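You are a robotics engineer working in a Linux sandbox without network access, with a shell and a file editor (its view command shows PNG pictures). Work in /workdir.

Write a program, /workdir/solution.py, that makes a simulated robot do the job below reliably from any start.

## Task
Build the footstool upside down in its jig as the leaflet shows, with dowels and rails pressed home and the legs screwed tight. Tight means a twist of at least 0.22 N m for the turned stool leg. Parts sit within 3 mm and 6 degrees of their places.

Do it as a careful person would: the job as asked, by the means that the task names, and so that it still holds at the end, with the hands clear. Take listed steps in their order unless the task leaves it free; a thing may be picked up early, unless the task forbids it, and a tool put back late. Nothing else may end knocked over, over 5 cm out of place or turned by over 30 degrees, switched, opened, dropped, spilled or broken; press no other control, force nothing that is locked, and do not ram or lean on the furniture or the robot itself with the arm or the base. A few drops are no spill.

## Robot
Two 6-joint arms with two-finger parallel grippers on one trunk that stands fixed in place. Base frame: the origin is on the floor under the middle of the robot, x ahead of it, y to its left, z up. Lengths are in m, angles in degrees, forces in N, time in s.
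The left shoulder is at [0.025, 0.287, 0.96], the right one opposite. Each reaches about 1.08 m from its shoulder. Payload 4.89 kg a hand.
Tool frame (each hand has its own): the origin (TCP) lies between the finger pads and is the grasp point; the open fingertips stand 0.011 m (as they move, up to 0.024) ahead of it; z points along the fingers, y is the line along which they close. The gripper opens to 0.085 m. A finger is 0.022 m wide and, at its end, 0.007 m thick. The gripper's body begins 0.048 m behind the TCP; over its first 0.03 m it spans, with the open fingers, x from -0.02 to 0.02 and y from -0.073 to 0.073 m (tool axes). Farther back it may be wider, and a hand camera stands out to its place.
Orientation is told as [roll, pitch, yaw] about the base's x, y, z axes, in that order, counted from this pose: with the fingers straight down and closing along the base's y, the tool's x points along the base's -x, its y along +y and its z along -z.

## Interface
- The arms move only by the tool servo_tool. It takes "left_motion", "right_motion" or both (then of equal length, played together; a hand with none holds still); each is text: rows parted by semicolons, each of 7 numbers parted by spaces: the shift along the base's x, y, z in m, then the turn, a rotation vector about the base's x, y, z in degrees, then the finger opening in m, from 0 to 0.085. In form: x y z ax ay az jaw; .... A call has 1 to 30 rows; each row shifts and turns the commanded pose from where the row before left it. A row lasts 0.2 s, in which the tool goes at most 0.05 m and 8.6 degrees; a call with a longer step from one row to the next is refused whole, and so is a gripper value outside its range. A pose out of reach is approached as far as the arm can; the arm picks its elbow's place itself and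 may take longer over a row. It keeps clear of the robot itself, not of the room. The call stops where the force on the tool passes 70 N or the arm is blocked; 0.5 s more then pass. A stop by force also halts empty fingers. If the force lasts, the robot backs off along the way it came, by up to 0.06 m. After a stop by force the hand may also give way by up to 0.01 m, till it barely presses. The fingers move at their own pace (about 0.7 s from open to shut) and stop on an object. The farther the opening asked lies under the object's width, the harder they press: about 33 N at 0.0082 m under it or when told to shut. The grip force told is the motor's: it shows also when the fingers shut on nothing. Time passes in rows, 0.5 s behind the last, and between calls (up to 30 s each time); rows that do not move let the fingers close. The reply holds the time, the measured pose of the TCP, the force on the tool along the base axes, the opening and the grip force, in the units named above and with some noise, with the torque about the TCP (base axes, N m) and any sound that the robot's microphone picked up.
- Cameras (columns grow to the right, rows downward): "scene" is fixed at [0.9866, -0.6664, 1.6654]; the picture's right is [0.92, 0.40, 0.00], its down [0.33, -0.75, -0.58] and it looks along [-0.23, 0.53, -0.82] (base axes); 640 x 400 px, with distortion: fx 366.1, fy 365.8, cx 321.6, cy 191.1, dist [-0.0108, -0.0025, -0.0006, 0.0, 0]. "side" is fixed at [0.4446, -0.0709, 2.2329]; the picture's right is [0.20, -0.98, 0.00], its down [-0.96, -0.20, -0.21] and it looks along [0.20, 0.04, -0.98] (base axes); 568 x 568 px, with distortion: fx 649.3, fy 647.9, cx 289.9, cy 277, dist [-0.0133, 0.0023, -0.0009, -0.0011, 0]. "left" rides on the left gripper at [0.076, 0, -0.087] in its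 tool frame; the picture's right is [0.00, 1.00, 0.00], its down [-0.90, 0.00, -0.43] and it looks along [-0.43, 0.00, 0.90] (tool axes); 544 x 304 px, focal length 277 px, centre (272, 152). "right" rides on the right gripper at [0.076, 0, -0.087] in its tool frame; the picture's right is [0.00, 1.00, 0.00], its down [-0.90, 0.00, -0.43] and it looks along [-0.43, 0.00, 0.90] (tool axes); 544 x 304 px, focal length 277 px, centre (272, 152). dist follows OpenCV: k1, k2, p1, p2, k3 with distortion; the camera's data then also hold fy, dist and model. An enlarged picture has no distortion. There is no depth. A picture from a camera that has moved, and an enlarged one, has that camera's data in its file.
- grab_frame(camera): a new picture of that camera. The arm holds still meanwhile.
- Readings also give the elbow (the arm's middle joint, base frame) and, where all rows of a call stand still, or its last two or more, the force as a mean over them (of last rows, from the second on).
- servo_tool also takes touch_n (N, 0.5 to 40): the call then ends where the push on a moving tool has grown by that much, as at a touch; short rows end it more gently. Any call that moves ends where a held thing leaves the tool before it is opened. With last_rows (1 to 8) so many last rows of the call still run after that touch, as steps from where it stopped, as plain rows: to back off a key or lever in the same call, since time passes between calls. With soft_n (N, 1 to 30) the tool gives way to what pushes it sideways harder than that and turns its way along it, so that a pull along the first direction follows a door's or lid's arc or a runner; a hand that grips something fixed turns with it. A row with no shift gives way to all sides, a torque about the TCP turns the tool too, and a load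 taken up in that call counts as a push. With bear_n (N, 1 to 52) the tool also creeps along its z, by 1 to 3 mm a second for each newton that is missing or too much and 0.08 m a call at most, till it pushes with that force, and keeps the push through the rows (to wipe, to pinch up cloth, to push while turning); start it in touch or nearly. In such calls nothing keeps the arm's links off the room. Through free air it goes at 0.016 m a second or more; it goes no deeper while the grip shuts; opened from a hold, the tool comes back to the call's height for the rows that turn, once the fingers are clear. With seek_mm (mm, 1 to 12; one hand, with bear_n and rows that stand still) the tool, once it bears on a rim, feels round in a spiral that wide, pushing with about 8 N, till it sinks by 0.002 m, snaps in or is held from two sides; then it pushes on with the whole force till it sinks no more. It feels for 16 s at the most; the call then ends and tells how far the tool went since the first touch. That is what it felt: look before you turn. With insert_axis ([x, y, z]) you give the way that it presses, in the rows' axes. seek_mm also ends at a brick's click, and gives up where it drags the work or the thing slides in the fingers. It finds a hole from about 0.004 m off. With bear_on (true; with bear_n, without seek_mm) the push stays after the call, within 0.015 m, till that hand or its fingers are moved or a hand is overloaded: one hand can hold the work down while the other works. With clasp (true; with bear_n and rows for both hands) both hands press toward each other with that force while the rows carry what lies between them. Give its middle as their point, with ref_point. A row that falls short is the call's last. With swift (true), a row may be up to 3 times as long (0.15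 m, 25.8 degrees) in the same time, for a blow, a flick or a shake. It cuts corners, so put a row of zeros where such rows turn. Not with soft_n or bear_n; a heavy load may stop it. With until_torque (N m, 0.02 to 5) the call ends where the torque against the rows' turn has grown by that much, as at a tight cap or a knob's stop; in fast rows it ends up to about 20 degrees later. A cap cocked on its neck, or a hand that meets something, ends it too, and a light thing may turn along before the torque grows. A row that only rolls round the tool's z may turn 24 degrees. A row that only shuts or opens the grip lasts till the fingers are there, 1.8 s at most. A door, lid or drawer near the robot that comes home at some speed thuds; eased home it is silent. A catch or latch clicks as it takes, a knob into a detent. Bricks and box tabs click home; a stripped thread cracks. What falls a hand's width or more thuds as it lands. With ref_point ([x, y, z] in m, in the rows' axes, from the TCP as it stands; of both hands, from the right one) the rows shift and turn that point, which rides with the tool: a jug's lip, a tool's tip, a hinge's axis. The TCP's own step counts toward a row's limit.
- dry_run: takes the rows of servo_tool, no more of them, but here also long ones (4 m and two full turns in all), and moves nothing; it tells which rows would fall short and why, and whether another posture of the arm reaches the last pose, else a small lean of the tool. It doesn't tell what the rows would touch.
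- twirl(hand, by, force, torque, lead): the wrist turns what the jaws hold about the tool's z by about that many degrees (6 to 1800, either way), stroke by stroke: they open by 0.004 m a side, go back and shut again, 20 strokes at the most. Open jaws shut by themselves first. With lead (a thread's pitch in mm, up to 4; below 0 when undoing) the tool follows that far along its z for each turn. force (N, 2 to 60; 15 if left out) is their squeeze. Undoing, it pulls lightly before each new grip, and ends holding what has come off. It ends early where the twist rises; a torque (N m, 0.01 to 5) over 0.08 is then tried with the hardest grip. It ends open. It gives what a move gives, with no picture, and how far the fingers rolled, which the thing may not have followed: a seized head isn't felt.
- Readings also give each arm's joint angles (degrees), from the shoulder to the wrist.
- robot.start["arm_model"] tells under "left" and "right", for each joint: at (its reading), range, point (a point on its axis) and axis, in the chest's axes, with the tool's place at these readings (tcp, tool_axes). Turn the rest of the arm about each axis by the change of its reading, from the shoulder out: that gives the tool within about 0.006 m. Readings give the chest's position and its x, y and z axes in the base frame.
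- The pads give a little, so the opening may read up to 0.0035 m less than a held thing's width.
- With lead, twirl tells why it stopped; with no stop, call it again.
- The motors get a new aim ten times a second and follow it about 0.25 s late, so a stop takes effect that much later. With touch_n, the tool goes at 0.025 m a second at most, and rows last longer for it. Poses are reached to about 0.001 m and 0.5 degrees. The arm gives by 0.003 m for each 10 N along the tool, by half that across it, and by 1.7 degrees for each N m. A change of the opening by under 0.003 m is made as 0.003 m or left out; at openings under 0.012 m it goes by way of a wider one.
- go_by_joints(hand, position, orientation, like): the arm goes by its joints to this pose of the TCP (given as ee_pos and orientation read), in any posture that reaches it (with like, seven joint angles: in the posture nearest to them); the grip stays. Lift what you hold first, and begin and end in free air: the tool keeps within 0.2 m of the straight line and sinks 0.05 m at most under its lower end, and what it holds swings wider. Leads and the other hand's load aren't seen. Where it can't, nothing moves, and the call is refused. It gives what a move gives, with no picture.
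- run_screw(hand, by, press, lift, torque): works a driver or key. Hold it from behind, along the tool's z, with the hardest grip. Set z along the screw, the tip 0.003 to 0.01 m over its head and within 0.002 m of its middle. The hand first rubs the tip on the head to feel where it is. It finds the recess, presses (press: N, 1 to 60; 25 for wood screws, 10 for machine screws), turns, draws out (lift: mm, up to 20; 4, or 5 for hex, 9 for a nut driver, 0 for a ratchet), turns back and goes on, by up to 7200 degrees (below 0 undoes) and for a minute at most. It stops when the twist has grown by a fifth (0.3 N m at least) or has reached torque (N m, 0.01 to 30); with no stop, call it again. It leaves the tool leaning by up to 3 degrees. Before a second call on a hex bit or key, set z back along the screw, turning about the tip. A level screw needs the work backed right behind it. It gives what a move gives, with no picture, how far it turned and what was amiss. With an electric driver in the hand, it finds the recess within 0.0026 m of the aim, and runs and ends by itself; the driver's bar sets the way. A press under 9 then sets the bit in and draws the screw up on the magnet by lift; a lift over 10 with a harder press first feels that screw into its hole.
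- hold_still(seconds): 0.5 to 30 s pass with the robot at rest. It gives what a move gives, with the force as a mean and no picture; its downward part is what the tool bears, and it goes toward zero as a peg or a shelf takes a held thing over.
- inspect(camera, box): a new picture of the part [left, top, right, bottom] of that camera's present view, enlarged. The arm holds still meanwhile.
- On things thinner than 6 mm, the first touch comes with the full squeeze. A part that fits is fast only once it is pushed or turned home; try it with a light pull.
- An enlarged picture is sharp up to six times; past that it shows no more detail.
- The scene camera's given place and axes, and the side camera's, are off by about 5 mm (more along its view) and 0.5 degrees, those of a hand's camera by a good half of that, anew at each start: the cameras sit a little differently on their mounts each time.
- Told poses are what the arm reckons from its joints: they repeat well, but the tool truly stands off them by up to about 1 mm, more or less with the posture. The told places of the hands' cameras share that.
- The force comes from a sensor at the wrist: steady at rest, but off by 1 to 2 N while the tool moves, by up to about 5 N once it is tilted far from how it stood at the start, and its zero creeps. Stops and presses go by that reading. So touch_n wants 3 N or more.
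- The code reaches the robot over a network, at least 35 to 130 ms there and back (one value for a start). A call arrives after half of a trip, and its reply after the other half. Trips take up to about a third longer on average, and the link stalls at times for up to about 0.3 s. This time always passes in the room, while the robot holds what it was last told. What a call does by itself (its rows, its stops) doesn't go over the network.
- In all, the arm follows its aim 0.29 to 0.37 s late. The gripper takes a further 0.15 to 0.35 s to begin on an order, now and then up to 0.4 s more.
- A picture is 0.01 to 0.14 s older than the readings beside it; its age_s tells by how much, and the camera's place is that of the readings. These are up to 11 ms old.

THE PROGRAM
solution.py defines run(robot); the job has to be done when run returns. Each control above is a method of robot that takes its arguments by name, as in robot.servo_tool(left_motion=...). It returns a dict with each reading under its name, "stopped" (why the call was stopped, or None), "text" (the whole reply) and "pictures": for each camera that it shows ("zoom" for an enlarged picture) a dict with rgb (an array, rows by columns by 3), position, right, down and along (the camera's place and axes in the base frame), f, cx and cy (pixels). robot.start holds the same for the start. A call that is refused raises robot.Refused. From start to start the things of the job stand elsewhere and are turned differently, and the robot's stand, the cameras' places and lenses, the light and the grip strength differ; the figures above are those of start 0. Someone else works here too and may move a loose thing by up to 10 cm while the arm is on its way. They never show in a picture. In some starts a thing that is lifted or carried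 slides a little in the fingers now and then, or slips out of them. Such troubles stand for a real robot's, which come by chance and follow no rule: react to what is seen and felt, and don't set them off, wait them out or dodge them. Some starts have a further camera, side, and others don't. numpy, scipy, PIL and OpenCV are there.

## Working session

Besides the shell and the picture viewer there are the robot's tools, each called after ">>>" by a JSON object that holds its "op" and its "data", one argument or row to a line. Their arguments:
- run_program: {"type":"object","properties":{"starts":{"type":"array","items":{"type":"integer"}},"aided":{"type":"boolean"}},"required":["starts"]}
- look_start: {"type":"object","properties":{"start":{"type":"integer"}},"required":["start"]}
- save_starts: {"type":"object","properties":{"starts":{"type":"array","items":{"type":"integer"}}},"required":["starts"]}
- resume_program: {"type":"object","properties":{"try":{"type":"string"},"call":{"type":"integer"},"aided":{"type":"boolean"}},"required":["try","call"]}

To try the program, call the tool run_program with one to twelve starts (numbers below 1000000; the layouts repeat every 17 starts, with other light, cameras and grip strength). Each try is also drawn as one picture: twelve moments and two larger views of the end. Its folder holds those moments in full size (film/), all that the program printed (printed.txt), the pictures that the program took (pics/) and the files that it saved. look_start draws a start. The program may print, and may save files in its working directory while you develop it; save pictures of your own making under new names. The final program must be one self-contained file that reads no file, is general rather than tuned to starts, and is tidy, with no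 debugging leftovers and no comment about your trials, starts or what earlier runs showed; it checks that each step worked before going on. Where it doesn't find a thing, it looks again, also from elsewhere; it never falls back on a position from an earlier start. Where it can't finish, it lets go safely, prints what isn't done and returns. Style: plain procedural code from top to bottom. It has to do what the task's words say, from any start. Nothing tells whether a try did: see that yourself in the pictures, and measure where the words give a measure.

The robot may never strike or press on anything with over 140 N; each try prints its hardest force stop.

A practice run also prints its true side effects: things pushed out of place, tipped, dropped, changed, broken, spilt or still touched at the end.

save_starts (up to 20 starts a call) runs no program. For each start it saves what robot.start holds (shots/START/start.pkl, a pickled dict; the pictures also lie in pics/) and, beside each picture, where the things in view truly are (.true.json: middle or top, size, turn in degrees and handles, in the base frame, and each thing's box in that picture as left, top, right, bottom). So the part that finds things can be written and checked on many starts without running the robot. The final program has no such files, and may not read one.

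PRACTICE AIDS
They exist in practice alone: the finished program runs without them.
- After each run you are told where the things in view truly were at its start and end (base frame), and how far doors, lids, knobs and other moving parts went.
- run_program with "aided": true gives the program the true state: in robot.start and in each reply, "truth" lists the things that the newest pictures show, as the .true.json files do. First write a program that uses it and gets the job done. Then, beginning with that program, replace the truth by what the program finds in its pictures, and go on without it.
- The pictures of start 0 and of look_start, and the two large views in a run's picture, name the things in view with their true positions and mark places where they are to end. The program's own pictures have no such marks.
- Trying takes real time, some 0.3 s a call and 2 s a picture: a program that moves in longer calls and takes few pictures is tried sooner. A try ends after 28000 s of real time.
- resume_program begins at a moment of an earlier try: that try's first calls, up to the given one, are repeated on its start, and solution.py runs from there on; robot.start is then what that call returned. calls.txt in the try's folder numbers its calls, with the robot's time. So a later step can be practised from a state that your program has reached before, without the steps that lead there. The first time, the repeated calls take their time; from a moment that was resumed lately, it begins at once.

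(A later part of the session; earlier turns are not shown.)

View /workdir/v/scene_a.png

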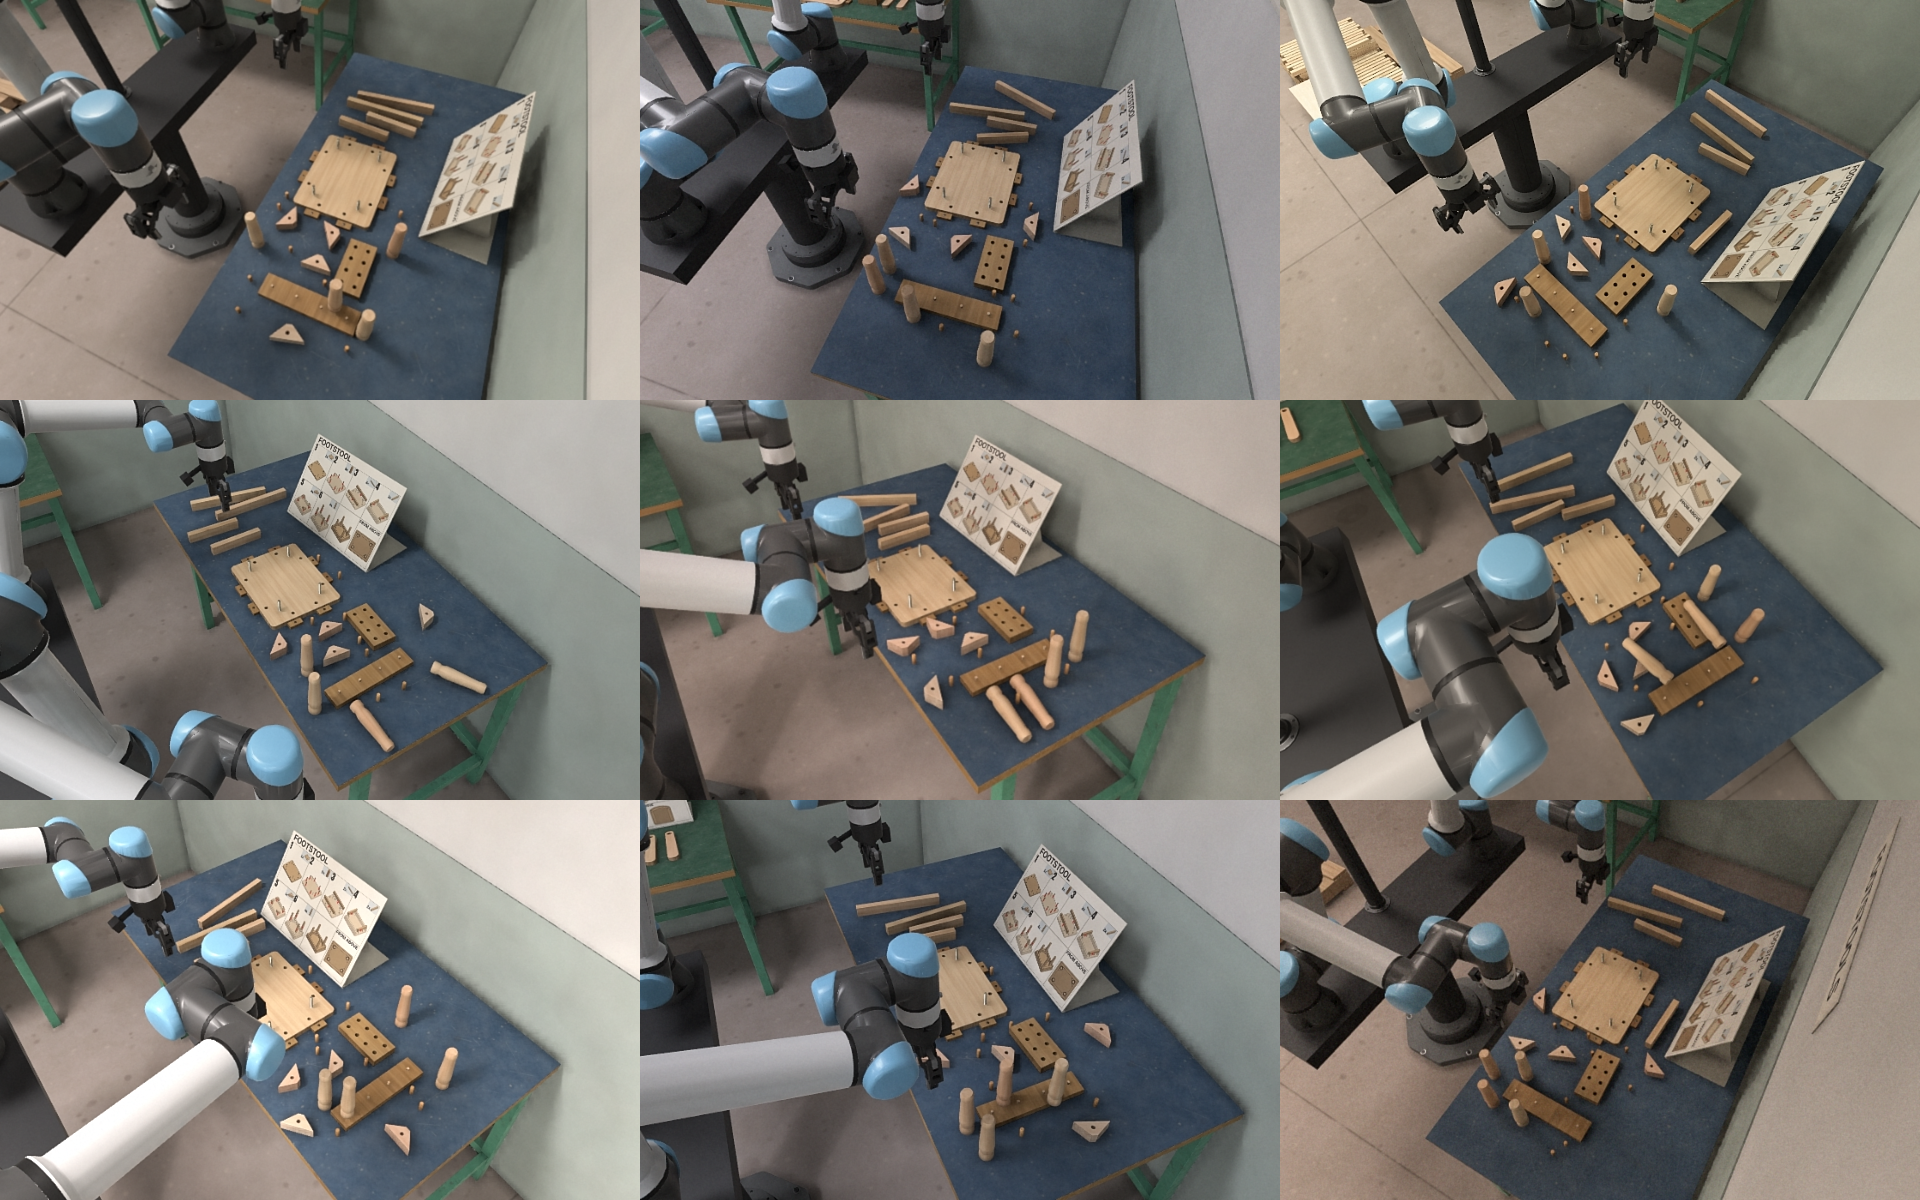

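View /workdir/v/side_a.png

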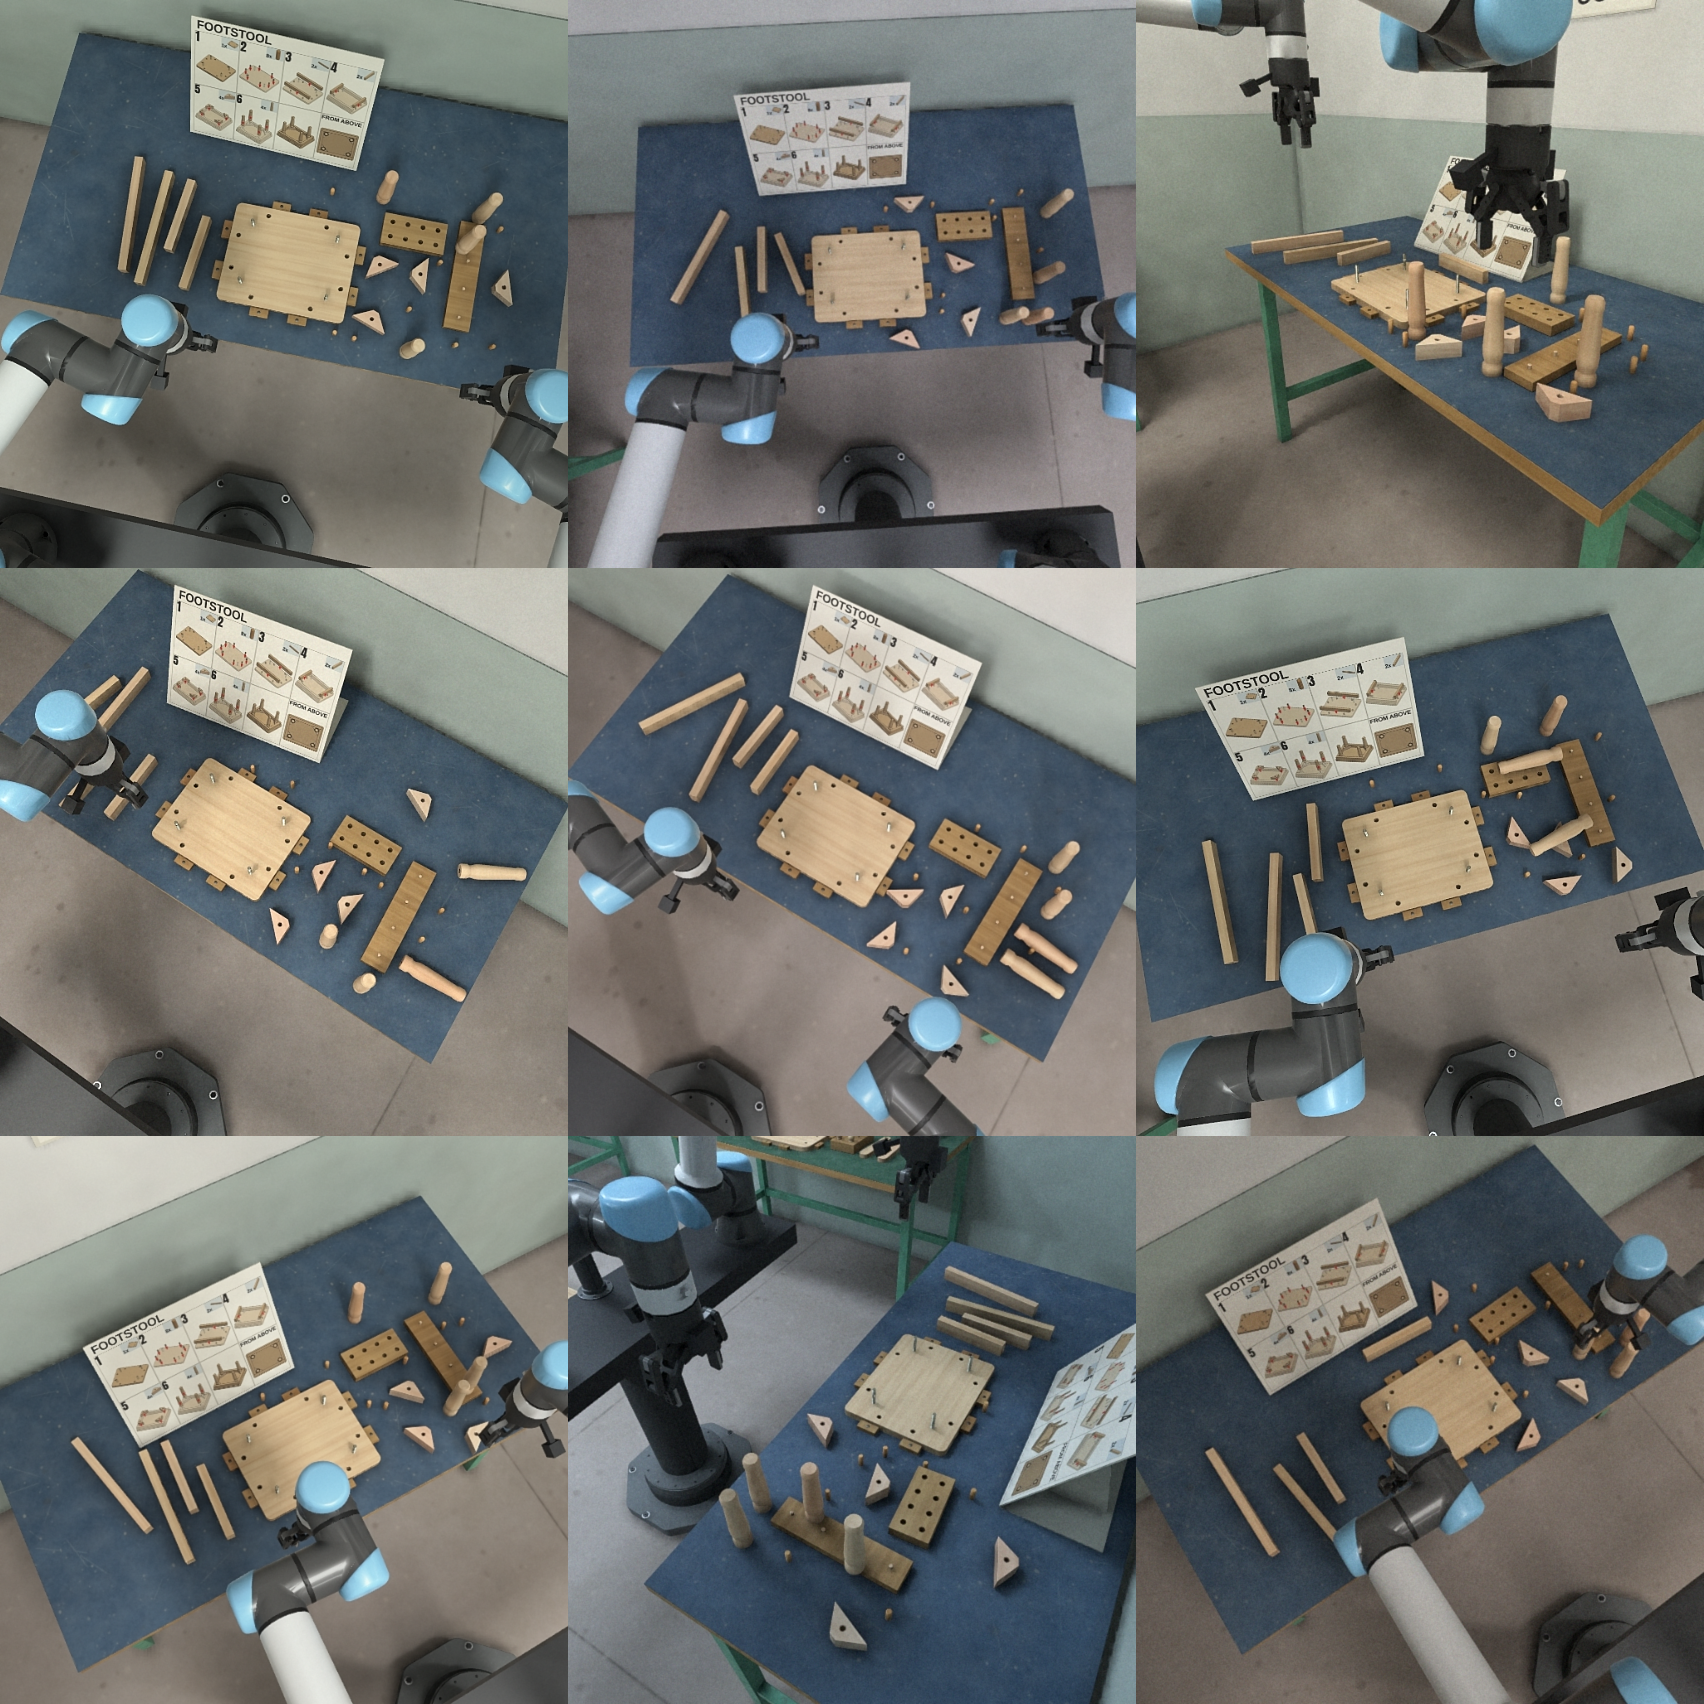

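View /workdir/v/side_b.png

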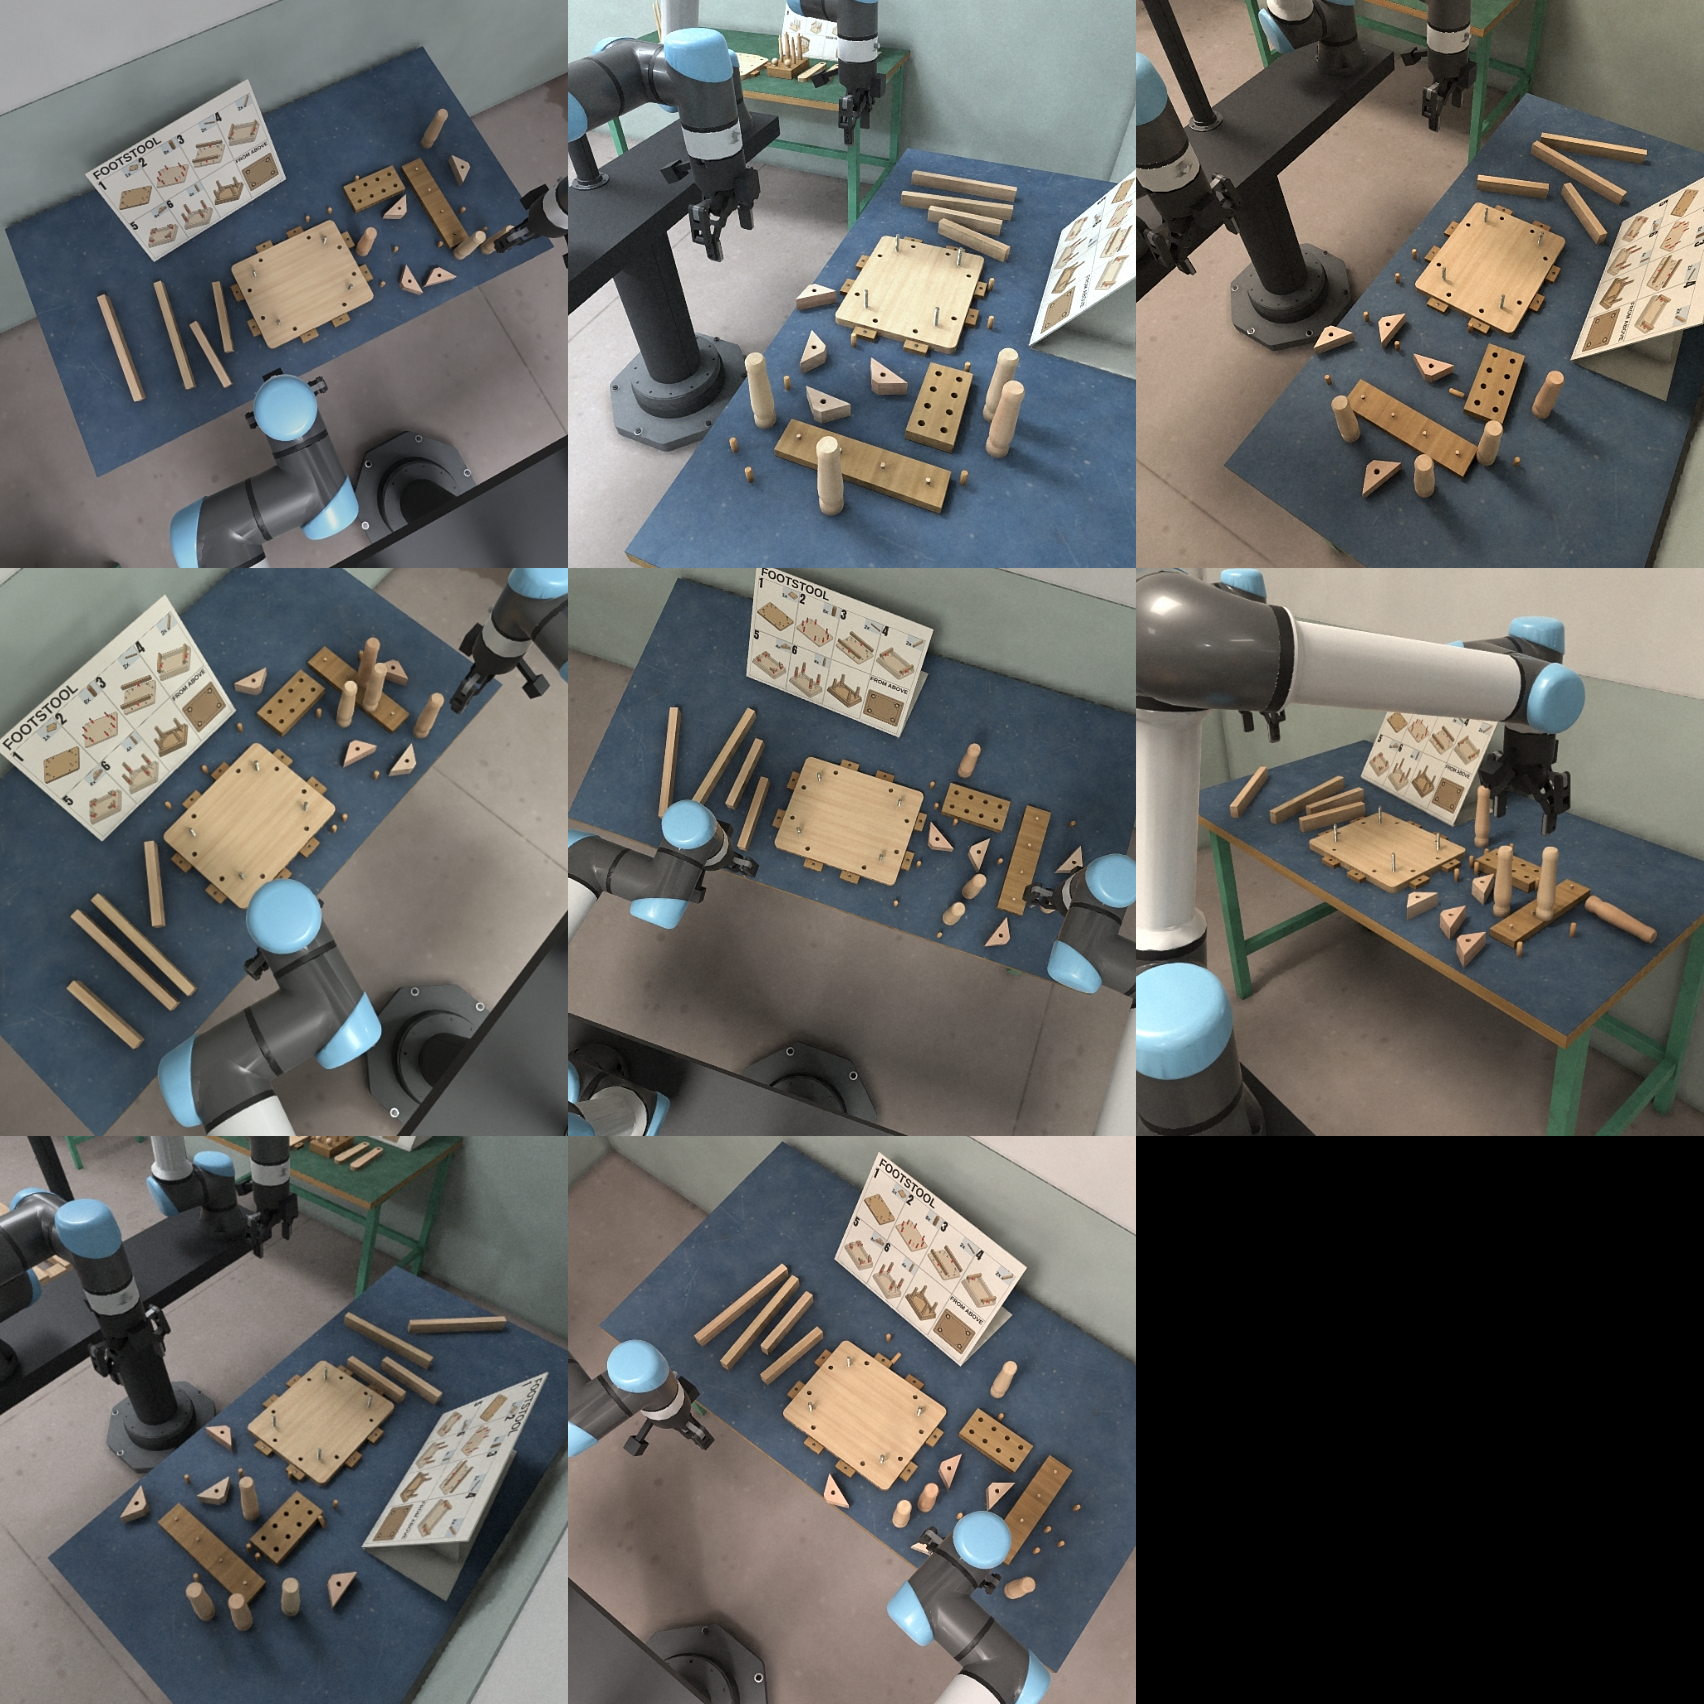

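```bash
cd /workdir; python3 -c "
import json,glob
for s in range(17):
    names={}
    for f in glob.glob(f'shots/{s}/pics/*.true.json'):
        for t in json.load(open(f))['things']:
            names[(t['name'],tuple(t['centre']))]=t
    print('==',s, len(names))
    if s in (0,3,5):
      for k in sorted(names): 
        t=names[k]; print('  ',{a:b for a,b in t.items() if a!='box'})
    print(set(k[0] for k in names), set(tuple(t['size']) for t in names.values()), set(t['foot_top_z'][0] for t in names.values()))
"
```

```text
== 0 16
   {'name': 'bored corner block', 'centre': [0.696, -0.213, 0.756], 'size': [0.084, 0.035, 0.031], 'yaw': -109.0, 'tilt': 0, 'foot_top_z': [0.74, 0.771]}
   {'name': 'bored corner block', 'centre': [0.819, -0.302, 0.756], 'size': [0.084, 0.035, 0.031], 'yaw': 3.0, 'tilt': 0, 'foot_top_z': [0.74, 0.771]}
   {'name': 'bored corner block', 'centre': [0.825, -0.207, 0.756], 'size': [0.084, 0.035, 0.031], 'yaw': -57.0, 'tilt': 0, 'foot_top_z': [0.74, 0.771]}
   {'name': 'bored corner block', 'centre': [0.826, -0.496, 0.756], 'size': [0.084, 0.035, 0.031], 'yaw': 15.0, 'tilt': 0, 'foot_top_z': [0.74, 0.771]}
   {'name': 'fluted dowel', 'centre': [0.643, -0.181, 0.755], 'size': [0.01, 0.01, 0.03], 'yaw': -101.0, 'tilt': 0, 'foot_top_z': [0.74, 0.77]}
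   {'name': 'fluted dowel', 'centre': [0.647, -0.135, 0.755], 'size': [0.01, 0.01, 0.03], 'yaw': -28.0, 'tilt': 0, 'foot_top_z': [0.74, 0.77]}
   {'name': 'fluted dowel', 'centre': [0.674, -0.41, 0.755], 'size': [0.01, 0.01, 0.03], 'yaw': 54.0, 'tilt': 0, 'foot_top_z': [0.74, 0.77]}
   {'name': 'fluted dowel', 'centre': [0.687, -0.494, 0.755], 'size': [0.01, 0.01, 0.03], 'yaw': -7.0, 'tilt': 0, 'foot_top_z': [0.74, 0.77]}
   {'name': 'fluted dowel', 'centre': [0.735, -0.293, 0.755], 'size': [0.01, 0.01, 0.03], 'yaw': -112.0, 'tilt': 0, 'foot_top_z': [0.74, 0.77]}
   {'name': 'fluted dowel', 'centre': [0.858, -0.346, 0.755], 'size': [0.01, 0.01, 0.03], 'yaw': 30.0, 'tilt': 0, 'foot_top_z': [0.74, 0.77]}
   {'name': 'fluted dowel', 'centre': [0.967, -0.474, 0.755], 'size': [0.01, 0.01, 0.03], 'yaw': -118.0, 'tilt': 0, 'foot_top_z': [0.74, 0.77]}
   {'name': 'fluted dowel', 'centre': [0.981, -0.067, 0.755], 'size': [0.01, 0.01, 0.03], 'yaw': 131.0, 'tilt': 0, 'foot_top_z': [0.74, 0.77]}
   {'name': 'long stool rail', 'centre': [0.808, 0.328, 0.757], 'size': [0.28, 0.02, 0.034], 'yaw': -1.0, 'tilt': 0, 'foot_top_z': [0.74, 0.774]}
   {'name': 'long stool rail', 'centre': [0.83, 0.389, 0.757], 'size': [0.28, 0.02, 0.034], 'yaw': -174.0, 'tilt': 0, 'foot_top_z': [0.74, 0.774]}
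   {'name': 'short stool rail', 'centre': [0.767, 0.22, 0.757], 'size': [0.02, 0.179, 0.034], 'yaw': -95.0, 'tilt': 0, 'foot_top_z': [0.74, 0.774]}
   {'name': 'short stool rail', 'centre': [0.848, 0.275, 0.757], 'size': [0.02, 0.179, 0.034], 'yaw': -95.0, 'tilt': 0, 'foot_top_z': [0.74, 0.774]}
{'long stool rail', 'fluted dowel', 'bored corner block', 'short stool rail'} {(0.28, 0.02, 0.034), (0.084, 0.035, 0.031), (0.01, 0.01, 0.03), (0.02, 0.179, 0.034)} {0.74}
== 1 16
{'long stool rail', 'fluted dowel', 'bored corner block', 'short stool rail'} {(0.28, 0.02, 0.034), (0.084, 0.035, 0.031), (0.01, 0.01, 0.03), (0.02, 0.179, 0.034)} {0.74}
== 2 16
{'long stool rail', 'fluted dowel', 'bored corner block', 'short stool rail'} {(0.28, 0.02, 0.034), (0.084, 0.035, 0.031), (0.01, 0.01, 0.03), (0.02, 0.179, 0.034)} {0.74}
== 3 16
   {'name': 'bored corner block', 'centre': [0.656, -0.075, 0.756], 'size': [0.084, 0.035, 0.031], 'yaw': -135.0, 'tilt': 0, 'foot_top_z': [0.74, 0.771]}
   {'name': 'bored corner block', 'centre': [0.773, -0.173, 0.756], 'size': [0.084, 0.035, 0.031], 'yaw': -6.0, 'tilt': 0, 'foot_top_z': [0.74, 0.771]}
   {'name': 'bored corner block', 'centre': [0.805, -0.085, 0.756], 'size': [0.084, 0.035, 0.031], 'yaw': 3.0, 'tilt': 0, 'foot_top_z': [0.74, 0.771]}
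   {'name': 'bored corner block', 'centre': [1.085, -0.198, 0.756], 'size': [0.084, 0.035, 0.031], 'yaw': -120.0, 'tilt': 0, 'foot_top_z': [0.74, 0.771]}
   {'name': 'fluted dowel', 'centre': [0.783, -0.036, 0.755], 'size': [0.01, 0.01, 0.03], 'yaw': -21.0, 'tilt': 0, 'foot_top_z': [0.74, 0.77]}
   {'name': 'fluted dowel', 'centre': [0.797, -0.354, 0.755], 'size': [0.01, 0.01, 0.03], 'yaw': 135.0, 'tilt': 0, 'foot_top_z': [0.74, 0.77]}
   {'name': 'fluted dowel', 'centre': [0.855, -0.216, 0.755], 'size': [0.01, 0.01, 0.03], 'yaw': 24.0, 'tilt': 0, 'foot_top_z': [0.74, 0.77]}
   {'name': 'fluted dowel', 'centre': [0.863, -0.168, 0.755], 'size': [0.01, 0.01, 0.03], 'yaw': 51.0, 'tilt': 0, 'foot_top_z': [0.74, 0.77]}
   {'name': 'fluted dowel', 'centre': [0.875, -0.07, 0.755], 'size': [0.01, 0.01, 0.03], 'yaw': -122.0, 'tilt': 0, 'foot_top_z': [0.74, 0.77]}
   {'name': 'fluted dowel', 'centre': [0.877, -0.36, 0.755], 'size': [0.01, 0.01, 0.03], 'yaw': 92.0, 'tilt': 0, 'foot_top_z': [0.74, 0.77]}
   {'name': 'fluted dowel', 'centre': [0.94, 0.19, 0.755], 'size': [0.01, 0.01, 0.03], 'yaw': 169.0, 'tilt': 0, 'foot_top_z': [0.74, 0.77]}
   {'name': 'fluted dowel', 'centre': [0.957, 0.087, 0.755], 'size': [0.01, 0.01, 0.03], 'yaw': -127.0, 'tilt': 0, 'foot_top_z': [0.74, 0.77]}
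   {'name': 'long stool rail', 'centre': [0.823, 0.644, 0.757], 'size': [0.28, 0.02, 0.034], 'yaw': -12.0, 'tilt': 0, 'foot_top_z': [0.74, 0.774]}
   {'name': 'long stool rail', 'centre': [0.88, 0.57, 0.757], 'size': [0.28, 0.02, 0.034], 'yaw': 0.0, 'tilt': 0, 'foot_top_z': [0.74, 0.774]}
   {'name': 'short stool rail', 'centre': [0.7, 0.503, 0.757], 'size': [0.02, 0.179, 0.034], 'yaw': -93.0, 'tilt': 0, 'foot_top_z': [0.74, 0.774]}
   {'name': 'short stool rail', 'centre': [0.743, 0.409, 0.757], 'size': [0.02, 0.179, 0.034], 'yaw': 90.0, 'tilt': 0, 'foot_top_z': [0.74, 0.774]}
{'long stool rail', 'fluted dowel', 'bored corner block', 'short stool rail'} {(0.28, 0.02, 0.034), (0.084, 0.035, 0.031), (0.01, 0.01, 0.03), (0.02, 0.179, 0.034)} {0.74}
== 4 16
{'long stool rail', 'fluted dowel', 'bored corner block', 'short stool rail'} {(0.28, 0.02, 0.034), (0.084, 0.035, 0.031), (0.01, 0.01, 0.03), (0.02, 0.179, 0.034)} {0.74}
== 5 16
   {'name': 'bored corner block', 'centre': [0.629, -0.25, 0.756], 'size': [0.084, 0.035, 0.031], 'yaw': 83.0, 'tilt': 0, 'foot_top_z': [0.74, 0.771]}
   {'name': 'bored corner block', 'centre': [0.638, -0.394, 0.756], 'size': [0.084, 0.035, 0.031], 'yaw': 162.0, 'tilt': 0, 'foot_top_z': [0.74, 0.771]}
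   {'name': 'bored corner block', 'centre': [0.731, -0.27, 0.756], 'size': [0.084, 0.035, 0.031], 'yaw': 0.0, 'tilt': 0, 'foot_top_z': [0.74, 0.771]}
   {'name': 'bored corner block', 'centre': [0.768, -0.178, 0.756], 'size': [0.084, 0.035, 0.031], 'yaw': 16.0, 'tilt': 0, 'foot_top_z': [0.74, 0.771]}
   {'name': 'fluted dowel', 'centre': [0.676, -0.178, 0.755], 'size': [0.01, 0.01, 0.03], 'yaw': -98.0, 'tilt': 0, 'foot_top_z': [0.74, 0.77]}
   {'name': 'fluted dowel', 'centre': [0.682, -0.312, 0.755], 'size': [0.01, 0.01, 0.03], 'yaw': 21.0, 'tilt': 0, 'foot_top_z': [0.74, 0.77]}
   {'name': 'fluted dowel', 'centre': [0.797, -0.425, 0.755], 'size': [0.01, 0.01, 0.03], 'yaw': -79.0, 'tilt': 0, 'foot_top_z': [0.74, 0.77]}
   {'name': 'fluted dowel', 'centre': [0.861, -0.218, 0.755], 'size': [0.01, 0.01, 0.03], 'yaw': 117.0, 'tilt': 0, 'foot_top_z': [0.74, 0.77]}
   {'name': 'fluted dowel', 'centre': [0.885, -0.137, 0.755], 'size': [0.01, 0.01, 0.03], 'yaw': -152.0, 'tilt': 0, 'foot_top_z': [0.74, 0.77]}
   {'name': 'fluted dowel', 'centre': [0.954, -0.448, 0.755], 'size': [0.01, 0.01, 0.03], 'yaw': -122.0, 'tilt': 0, 'foot_top_z': [0.74, 0.77]}
   {'name': 'fluted dowel', 'centre': [0.975, -0.056, 0.755], 'size': [0.01, 0.01, 0.03], 'yaw': 26.0, 'tilt': 0, 'foot_top_z': [0.74, 0.77]}
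   {'name': 'fluted dowel', 'centre': [0.979, 0.108, 0.755], 'size': [0.01, 0.01, 0.03], 'yaw': -33.0, 'tilt': 0, 'foot_top_z': [0.74, 0.77]}
   {'name': 'long stool rail', 'centre': [0.734, 0.392, 0.757], 'size': [0.28, 0.02, 0.034], 'yaw': 167.0, 'tilt': 0, 'foot_top_z': [0.74, 0.774]}
   {'name': 'long stool rail', 'centre': [0.798, 0.503, 0.757], 'size': [0.28, 0.02, 0.034], 'yaw': 0.0, 'tilt': 0, 'foot_top_z': [0.74, 0.774]}
   {'name': 'short stool rail', 'centre': [0.72, 0.32, 0.757], 'size': [0.02, 0.179, 0.034], 'yaw': 91.0, 'tilt': 0, 'foot_top_z': [0.74, 0.774]}
   {'name': 'short stool rail', 'centre': [0.875, 0.269, 0.757], 'size': [0.02, 0.179, 0.034], 'yaw': 82.0, 'tilt': 0, 'foot_top_z': [0.74, 0.774]}
{'long stool rail', 'fluted dowel', 'bored corner block', 'short stool rail'} {(0.28, 0.02, 0.034), (0.084, 0.035, 0.031), (0.01, 0.01, 0.03), (0.02, 0.179, 0.034)} {0.74}
== 6 16
{'long stool rail', 'fluted dowel', 'bored corner block', 'short stool rail'} {(0.28, 0.02, 0.034), (0.084, 0.035, 0.031), (0.01, 0.01, 0.03), (0.02, 0.179, 0.034)} {0.74}
== 7 16
{'long stool rail', 'fluted dowel', 'bored corner block', 'short stool rail'} {(0.28, 0.02, 0.034), (0.084, 0.035, 0.031), (0.01, 0.01, 0.03), (0.02, 0.179, 0.034)} {0.74}
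== 8 16
{'long stool rail', 'fluted dowel', 'bored corner block', 'short stool rail'} {(0.28, 0.02, 0.034), (0.084, 0.035, 0.031), (0.01, 0.01, 0.03), (0.02, 0.179, 0.034)} {0.74, 0.752}
== 9 16
{'long stool rail', 'fluted dowel', 'bored corner block', 'short stool rail'} {(0.28, 0.02, 0.034), (0.084, 0.035, 0.031), (0.01, 0.01, 0.03), (0.02, 0.179, 0.034)} {0.74}
== 10 16
{'long stool rail', 'fluted dowel', 'bored corner block', 'short stool rail'} {(0.28, 0.02, 0.034), (0.084, 0.035, 0.031), (0.01, 0.01, 0.03), (0.02, 0.179, 0.034)} {0.74}
== 11 16
{'long stool rail', 'fluted dowel', 'bored corner block', 'short stool rail'} {(0.28, 0.02, 0.034), (0.084, 0.035, 0.031), (0.01, 0.01, 0.03), (0.02, 0.179, 0.034)} {0.74, 0.739}
== 12 16
{'long stool rail', 'fluted dowel', 'bored corner block', 'short stool rail'} {(0.28, 0.02, 0.034), (0.084, 0.035, 0.031), (0.01, 0.01, 0.03), (0.02, 0.179, 0.034)} {0.74}
== 13 16
{'long stool rail', 'fluted dowel', 'bored corner block', 'short stool rail'} {(0.28, 0.02, 0.034), (0.084, 0.035, 0.031), (0.01, 0.01, 0.03), (0.02, 0.179, 0.034)} {0.74}
== 14 16
{'long stool rail', 'fluted dowel', 'bored corner block', 'short stool rail'} {(0.28, 0.02, 0.034), (0.084, 0.035, 0.031), (0.01, 0.01, 0.03), (0.02, 0.179, 0.034)} {0.74}
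== 15 16
{'long stool rail', 'fluted dowel', 'bored corner block', 'short stool rail'} {(0.28, 0.02, 0.034), (0.084, 0.035, 0.031), (0.01, 0.01, 0.03), (0.02, 0.179, 0.034)} {0.74, 0.739}
== 16 16
{'long stool rail', 'fluted dowel', 'bored corner block', 'short stool rail'} {(0.28, 0.02, 0.034), (0.084, 0.035, 0.031), (0.01, 0.01, 0.03), (0.02, 0.179, 0.034)} {0.74, 0.738}
```

```bash
cd /workdir; python3 -c "
import json,glob
for s in range(17):
    names={}
    for f in glob.glob(f'shots/{s}/pics/*.true.json'):
        for t in json.load(open(f))['things']:
            names[(t['name'],tuple(t['centre']))]=t
    for k in sorted(names): 
        t=names[k]
        if t['tilt']!=0 or t['foot_top_z'][0]!=0.74: print(s,{a:b for a,b in t.items() if a!='box'})
    import numpy as np
    for n in ('fluted','bored','long','short'):
        c=np.array([t['centre'] for t in names.values() if t['name'].startswith(n)])
        print('  ',s,n,c.min(0)[:2],c.max(0)[:2],end='')
    print()
"
```

```text
   0 fluted [ 0.643 -0.494] [ 0.981 -0.067]   0 bored [ 0.696 -0.496] [ 0.826 -0.207]   0 long [0.808 0.328] [0.83  0.389]   0 short [0.767 0.22 ] [0.848 0.275]
   1 fluted [ 0.68  -0.479] [ 1.005 -0.061]   1 bored [ 0.617 -0.261] [ 0.987 -0.091]   1 long [0.748 0.336] [0.869 0.455]   1 short [0.834 0.211] [0.851 0.287]
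   2 fluted [ 0.635 -0.519] [ 0.983 -0.143]   2 bored [ 0.663 -0.511] [ 0.778 -0.244]   2 long [0.765 0.368] [0.8   0.516]   2 short [0.861 0.022] [0.99  0.291]
   3 fluted [ 0.783 -0.36 ] [0.957 0.19 ]   3 bored [ 0.656 -0.198] [ 1.085 -0.075]   3 long [0.823 0.57 ] [0.88  0.644]   3 short [0.7   0.409] [0.743 0.503]
   4 fluted [ 0.684 -0.517] [ 1.033 -0.212]   4 bored [ 0.667 -0.398] [ 0.839 -0.217]   4 long [0.877 0.358] [0.948 0.488]   4 short [0.92  0.224] [0.957 0.296]
   5 fluted [ 0.676 -0.448] [0.979 0.108]   5 bored [ 0.629 -0.394] [ 0.768 -0.178]   5 long [0.734 0.392] [0.798 0.503]   5 short [0.72  0.269] [0.875 0.32 ]
   6 fluted [ 0.678 -0.366] [0.946 0.169]   6 bored [ 0.619 -0.396] [ 0.794 -0.115]   6 long [0.813 0.485] [0.918 0.575]   6 short [0.768 0.383] [0.86 0.43]
   7 fluted [ 0.76  -0.341] [0.996 0.164]   7 bored [ 0.664 -0.403] [ 1.099 -0.064]   7 long [0.787 0.477] [0.85  0.581]   7 short [0.814 0.373] [0.863 0.421]
8 {'name': 'fluted dowel', 'centre': [0.821, -0.069, 0.767], 'size': [0.01, 0.01, 0.03], 'yaw': -118.0, 'tilt': 0, 'foot_top_z': [0.752, 0.782]}
   8 fluted [ 0.71  -0.412] [ 1.006 -0.049]   8 bored [ 0.617 -0.194] [ 1.031 -0.032]   8 long [0.743 0.466] [0.86  0.587]   8 short [0.827 0.084] [0.997 0.403]
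   9 fluted [ 0.693 -0.396] [0.982 0.009]   9 bored [ 0.65  -0.435] [ 0.881 -0.143]   9 long [0.811 0.447] [0.841 0.579]   9 short [0.725 0.32 ] [0.797 0.385]
   10 fluted [ 0.639 -0.549] [0.979 0.011]   10 bored [ 0.609 -0.402] [ 0.809 -0.153]   10 long [0.795 0.292] [0.8   0.398]   10 short [0.835 0.157] [0.87 0.23]
11 {'name': 'fluted dowel', 'centre': [0.873, -0.315, 0.745], 'size': [0.01, 0.01, 0.03], 'yaw': -84.0, 'tilt': 90, 'foot_top_z': [0.739, 0.751]}
   11 fluted [ 0.626 -0.424] [ 1.029 -0.072]   11 bored [ 0.595 -0.521] [ 0.827 -0.266]   11 long [0.844 0.378] [0.846 0.487]   11 short [0.724 0.242] [0.911 0.25 ]
   12 fluted [ 0.645 -0.525] [0.959 0.039]   12 bored [ 0.623 -0.544] [ 1.009 -0.302]   12 long [0.776 0.283] [0.782 0.33 ]   12 short [0.734 0.181] [0.847 0.428]
   13 fluted [ 0.596 -0.404] [ 0.949 -0.06 ]   13 bored [ 0.637 -0.431] [ 0.854 -0.11 ]   13 long [0.784 0.439] [0.836 0.559]   13 short [0.73 0.32] [0.817 0.376]
   14 fluted [ 0.69  -0.455] [ 0.983 -0.142]   14 bored [ 0.627 -0.346] [ 0.804 -0.176]   14 long [0.742 0.399] [0.825 0.559]   14 short [0.8   0.264] [0.858 0.325]
15 {'name': 'fluted dowel', 'centre': [0.965, -0.167, 0.754], 'size': [0.01, 0.01, 0.03], 'yaw': 96.0, 'tilt': 35, 'foot_top_z': [0.739, 0.77]}
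   15 fluted [ 0.67  -0.425] [ 0.965 -0.117]   15 bored [ 0.641 -0.403] [ 1.071 -0.15 ]   15 long [0.761 0.377] [0.88  0.563]   15 short [0.82  0.236] [0.892 0.295]
16 {'name': 'fluted dowel', 'centre': [0.997, 0.026, 0.745], 'size': [0.01, 0.01, 0.03], 'yaw': 88.0, 'tilt': 90, 'foot_top_z': [0.738, 0.752]}
   16 fluted [ 0.774 -0.515] [1.024 0.069]   16 bored [ 0.644 -0.34 ] [ 0.866 -0.06 ]   16 long [0.872 0.336] [0.881 0.402]   16 short [0.849 0.221] [0.909 0.284]
```

```bash
cd /workdir; cat > solution.py <<'EOF'
import numpy as np, pickle
def run(robot):
    r=robot.inspect(camera="side", box=[185,10,390,175])
    print(r["text"]); print({k:(v.shape if k=='rgb' else v) for k,v in r["pictures"]["zoom"].items()})
    for b in ([190,25,290,95],[285,40,390,120],[185,80,285,155],[270,95,370,175]):
        r=robot.inspect(camera="side", box=b)
    r=robot.inspect(camera="side", box=[210,190,370,335])
    r=robot.inspect(camera="side", box=[360,160,520,360])
    # hand camera views
    r=robot.servo_tool(right_motion="; ".join(["0.025 0.04 0 0 0 0 0.085"]*10))
    print(r["text"]); print(r.keys(), r["pictures"].keys())
    r=robot.grab_frame(camera="right")
    r=robot.inspect(camera="right", box=[0,0,544,304])
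    print(r["text"]); print({k:(v.shape if k=='rgb' else v) for k,v in r["pictures"]["zoom"].items()})
    r=robot.inspect(camera="right", box=[172,52,372,252])
    print(r["text"]); print({k:(v.shape if k=='rgb' else v) for k,v in r["pictures"]["zoom"].items()})
EOF
```

```text
(no output)
```

>>> {"op": "run_program", "data": {
  "starts": [0],
  "aided": true
}}

```text
start 0: the program ran to its end; ended at 4 s after 11 calls; force stops 0; side effects: none; picture: runs/002_start0/film.png
truly, at the start (base frame, m): bored corner block middle [0.696, -0.213, 0.756], turned -109.0 degrees; bored corner block middle [0.826, -0.496, 0.756], turned 15.0 degrees; bored corner block middle [0.825, -0.207, 0.756], turned -57.0 degrees; bored corner block middle [0.819, -0.302, 0.756], turned 3.0 degrees; fluted dowel middle [0.674, -0.41, 0.755], turned 54.0 degrees; fluted dowel middle [0.647, -0.135, 0.755], turned -28.0 degrees; fluted dowel middle [0.981, -0.067, 0.755], turned 131.0 degrees; fluted dowel middle [0.643, -0.181, 0.755], turned -101.0 degrees; fluted dowel middle [0.858, -0.346, 0.755], turned 30.0 degrees; fluted dowel middle [0.967, -0.474, 0.755], turned -118.0 degrees; fluted dowel middle [0.735, -0.293, 0.755], turned -112.0 degrees; fluted dowel middle [0.687, -0.494, 0.755], turned -7.0 degrees; long stool rail middle [0.83, 0.389, 0.757], turned -174.0 degrees; long stool rail middle [0.808, 0.328, 0.757], turned -1.0 degrees; short stool rail middle [0.767, 0.22, 0.757], turned -95.0 degrees; short stool rail middle [0.848, 0.275, 0.757], turned -95.0 degrees
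truly, at the end (base frame, m): bored corner block middle [0.696, -0.213, 0.756], turned -109.0 degrees; bored corner block middle [0.826, -0.496, 0.756], turned 15.0 degrees; bored corner block middle [0.825, -0.207, 0.756], turned -57.0 degrees; bored corner block middle [0.819, -0.302, 0.756], turned 3.0 degrees; fluted dowel middle [0.674, -0.41, 0.755], turned 54.0 degrees; fluted dowel middle [0.647, -0.135, 0.755], turned -28.0 degrees; fluted dowel middle [0.981, -0.067, 0.755], turned 131.0 degrees; fluted dowel middle [0.643, -0.181, 0.755], turned -101.0 degrees; fluted dowel middle [0.858, -0.346, 0.755], turned 30.0 degrees; fluted dowel middle [0.967, -0.474, 0.755], turned -118.0 degrees; fluted dowel middle [0.735, -0.293, 0.755], turned -112.0 degrees; fluted dowel middle [0.687, -0.494, 0.755], turned -7.0 degrees; long stool rail middle [0.83, 0.389, 0.757], turned -174.0 degrees; long stool rail middle [0.808, 0.328, 0.757], turned -1.0 degrees; short stool rail middle [0.767, 0.22, 0.757], turned -95.0 degrees; short stool rail middle [0.848, 0.275, 0.757], turned -95.0 degrees
2.77 times; it has an f, cx and cy of its own
{'position': array([ 0.4446, -0.0709,  2.2329]), 'right': array([ 0.1993, -0.9799,  0.    ]), 'down': array([-0.9589, -0.195 , -0.2063]), 'along': array([ 0.2022,  0.0411, -0.9785]), 'f': 1796.0, 'cx': 290.1, 'cy': 795.9, 'age_s': 0.047, 'rgb': (568, 568, 3)}
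t: 3.8
left_ee_pos: [0.5386, 0.1561, 1.0213]
left_orientation: [0.0, 0.0, 0.0]
left_force: [0.4, 0.4, 0.0]
left_wrist_torque: [-0.06, 0.07, 0.02]
left_grip_width: 0.085
left_grasp_force: 0.0
left_joint angles: [14.7, 7.5, 0.0, 100.0, 107.5, 90.0, 14.7]
left_elbow: [0.1119, 0.3989, 1.381]
right_ee_pos: [0.7983, -0.0345, 1.0246]
right_orientation: [0.0, 0.1, -0.2]
right_force: [0.3, 0.3, -0.6]
right_wrist_torque: [-0.02, 0.01, 0.0]
right_grip_width: 0.085
right_grasp_force: 0.0
right_joint angles: [18.3, 51.4, 0.0, 32.5, 83.8, 90.0, 18.5]
right_elbow: [0.3731, -0.309, 1.2249]
right joints allow a turn about the tool's z of: [150.0, -190.0]
chest position: [0.0001, 0.0001, 0.9601]
chest axes: [[1.0, 0.0002, -0.0002], [-0.0002, 1.0, -0.0001], [0.0002, 0.0001, 1.0]]
dict_keys(['stopped', 'text', 't', 'left_ee_pos', 'left_orientation', 'left_force', 'left_wrist_torque', 'left_grip_width', 'left_grasp_force', 'left_joint angles', 'left_elbow', 'right_ee_pos', 'right_orientation', 'right_force', 'right_wrist_torque', 'right_grip_width', 'right_grasp_force', 'right_joint angles', 'right_elbow', "right joints allow a turn about the tool's z of", 'chest position', 'chest axes', 'truth', 'pictures']) dict_keys([])
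1.00 times; it has an f, cx and cy of its own
{'position': array([ 0.722 , -0.0355,  1.111 ]), 'right': array([ 3.6e-03,  1.0e+00, -2.0e-04]), 'down': array([ 0.9022, -0.0031,  0.4315]), 'along': array([ 0.4315, -0.0018, -0.9022]), 'f': 277.2, 'cx': 272.0, 'cy': 152.0, 'age_s': 0.034, 'rgb': (304, 544, 3)}
1.52 times; it has an f, cx and cy of its own
{'position': array([ 0.7219, -0.0357,  1.111 ]), 'right': array([0.0037, 1.    , 0.    ]), 'down': array([ 0.9021, -0.0033,  0.4315]), 'along': array([ 0.4315, -0.0016, -0.9022]), 'f': 421.4, 'cx': 272.0, 'cy': 152.0, 'age_s': 0.032, 'rgb': (304, 544, 3)}
```

```bash
cd /workdir; ls -R runs/002_start0; cat runs/002_start0/calls.txt; cd runs/002_start0/pics; python3 -c "
import cv2,glob,numpy as np
fs=sorted(glob.glob('*zoom*.png')); print(fs)
ims=[cv2.imread(f) for f in fs]
cv2.imwrite('/workdir/v/a.png',np.vstack([np.hstack(ims[1:3]),np.hstack(ims[3:5])]))
cv2.imwrite('/workdir/v/b.png',np.hstack(ims[5:7]))
"
```

```text
runs/002_start0:
calls.txt
film
film.png
pics
printed.txt
solution.py

runs/002_start0/film:
00_0s.png
01_0s.png
02_0s.png
03_0s.png
04_0s.png
05_0s.png
06_4s.png
07_4s.png
08_4s.png
09_4s.png
10_4s.png
11_4s.png

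runs/002_start0/pics:
000_left.json
000_left.png
000_right.json
000_right.png
000_scene.json
000_scene.png
000_side.json
000_side.png
001_zoom.json
001_zoom.png
002_zoom.json
002_zoom.png
003_zoom.json
003_zoom.png
004_zoom.json
004_zoom.png
005_zoom.json
005_zoom.png
006_zoom.json
006_zoom.png
007_zoom.json
007_zoom.png
009_right.json
009_right.png
010_zoom.json
010_zoom.png
011_zoom.json
011_zoom.png
1 0.1 s inspect
2 0.2 s inspect
3 0.4 s inspect
4 0.5 s inspect
5 0.7 s inspect
6 0.8 s inspect
7 0.9 s inspect
8 3.8 s servo_tool
9 3.9 s grab_frame
10 4.1 s inspect
11 4.2 s inspect
['001_zoom.png', '002_zoom.png', '003_zoom.png', '004_zoom.png', '005_zoom.png', '006_zoom.png', '007_zoom.png', '010_zoom.png', '011_zoom.png']
```

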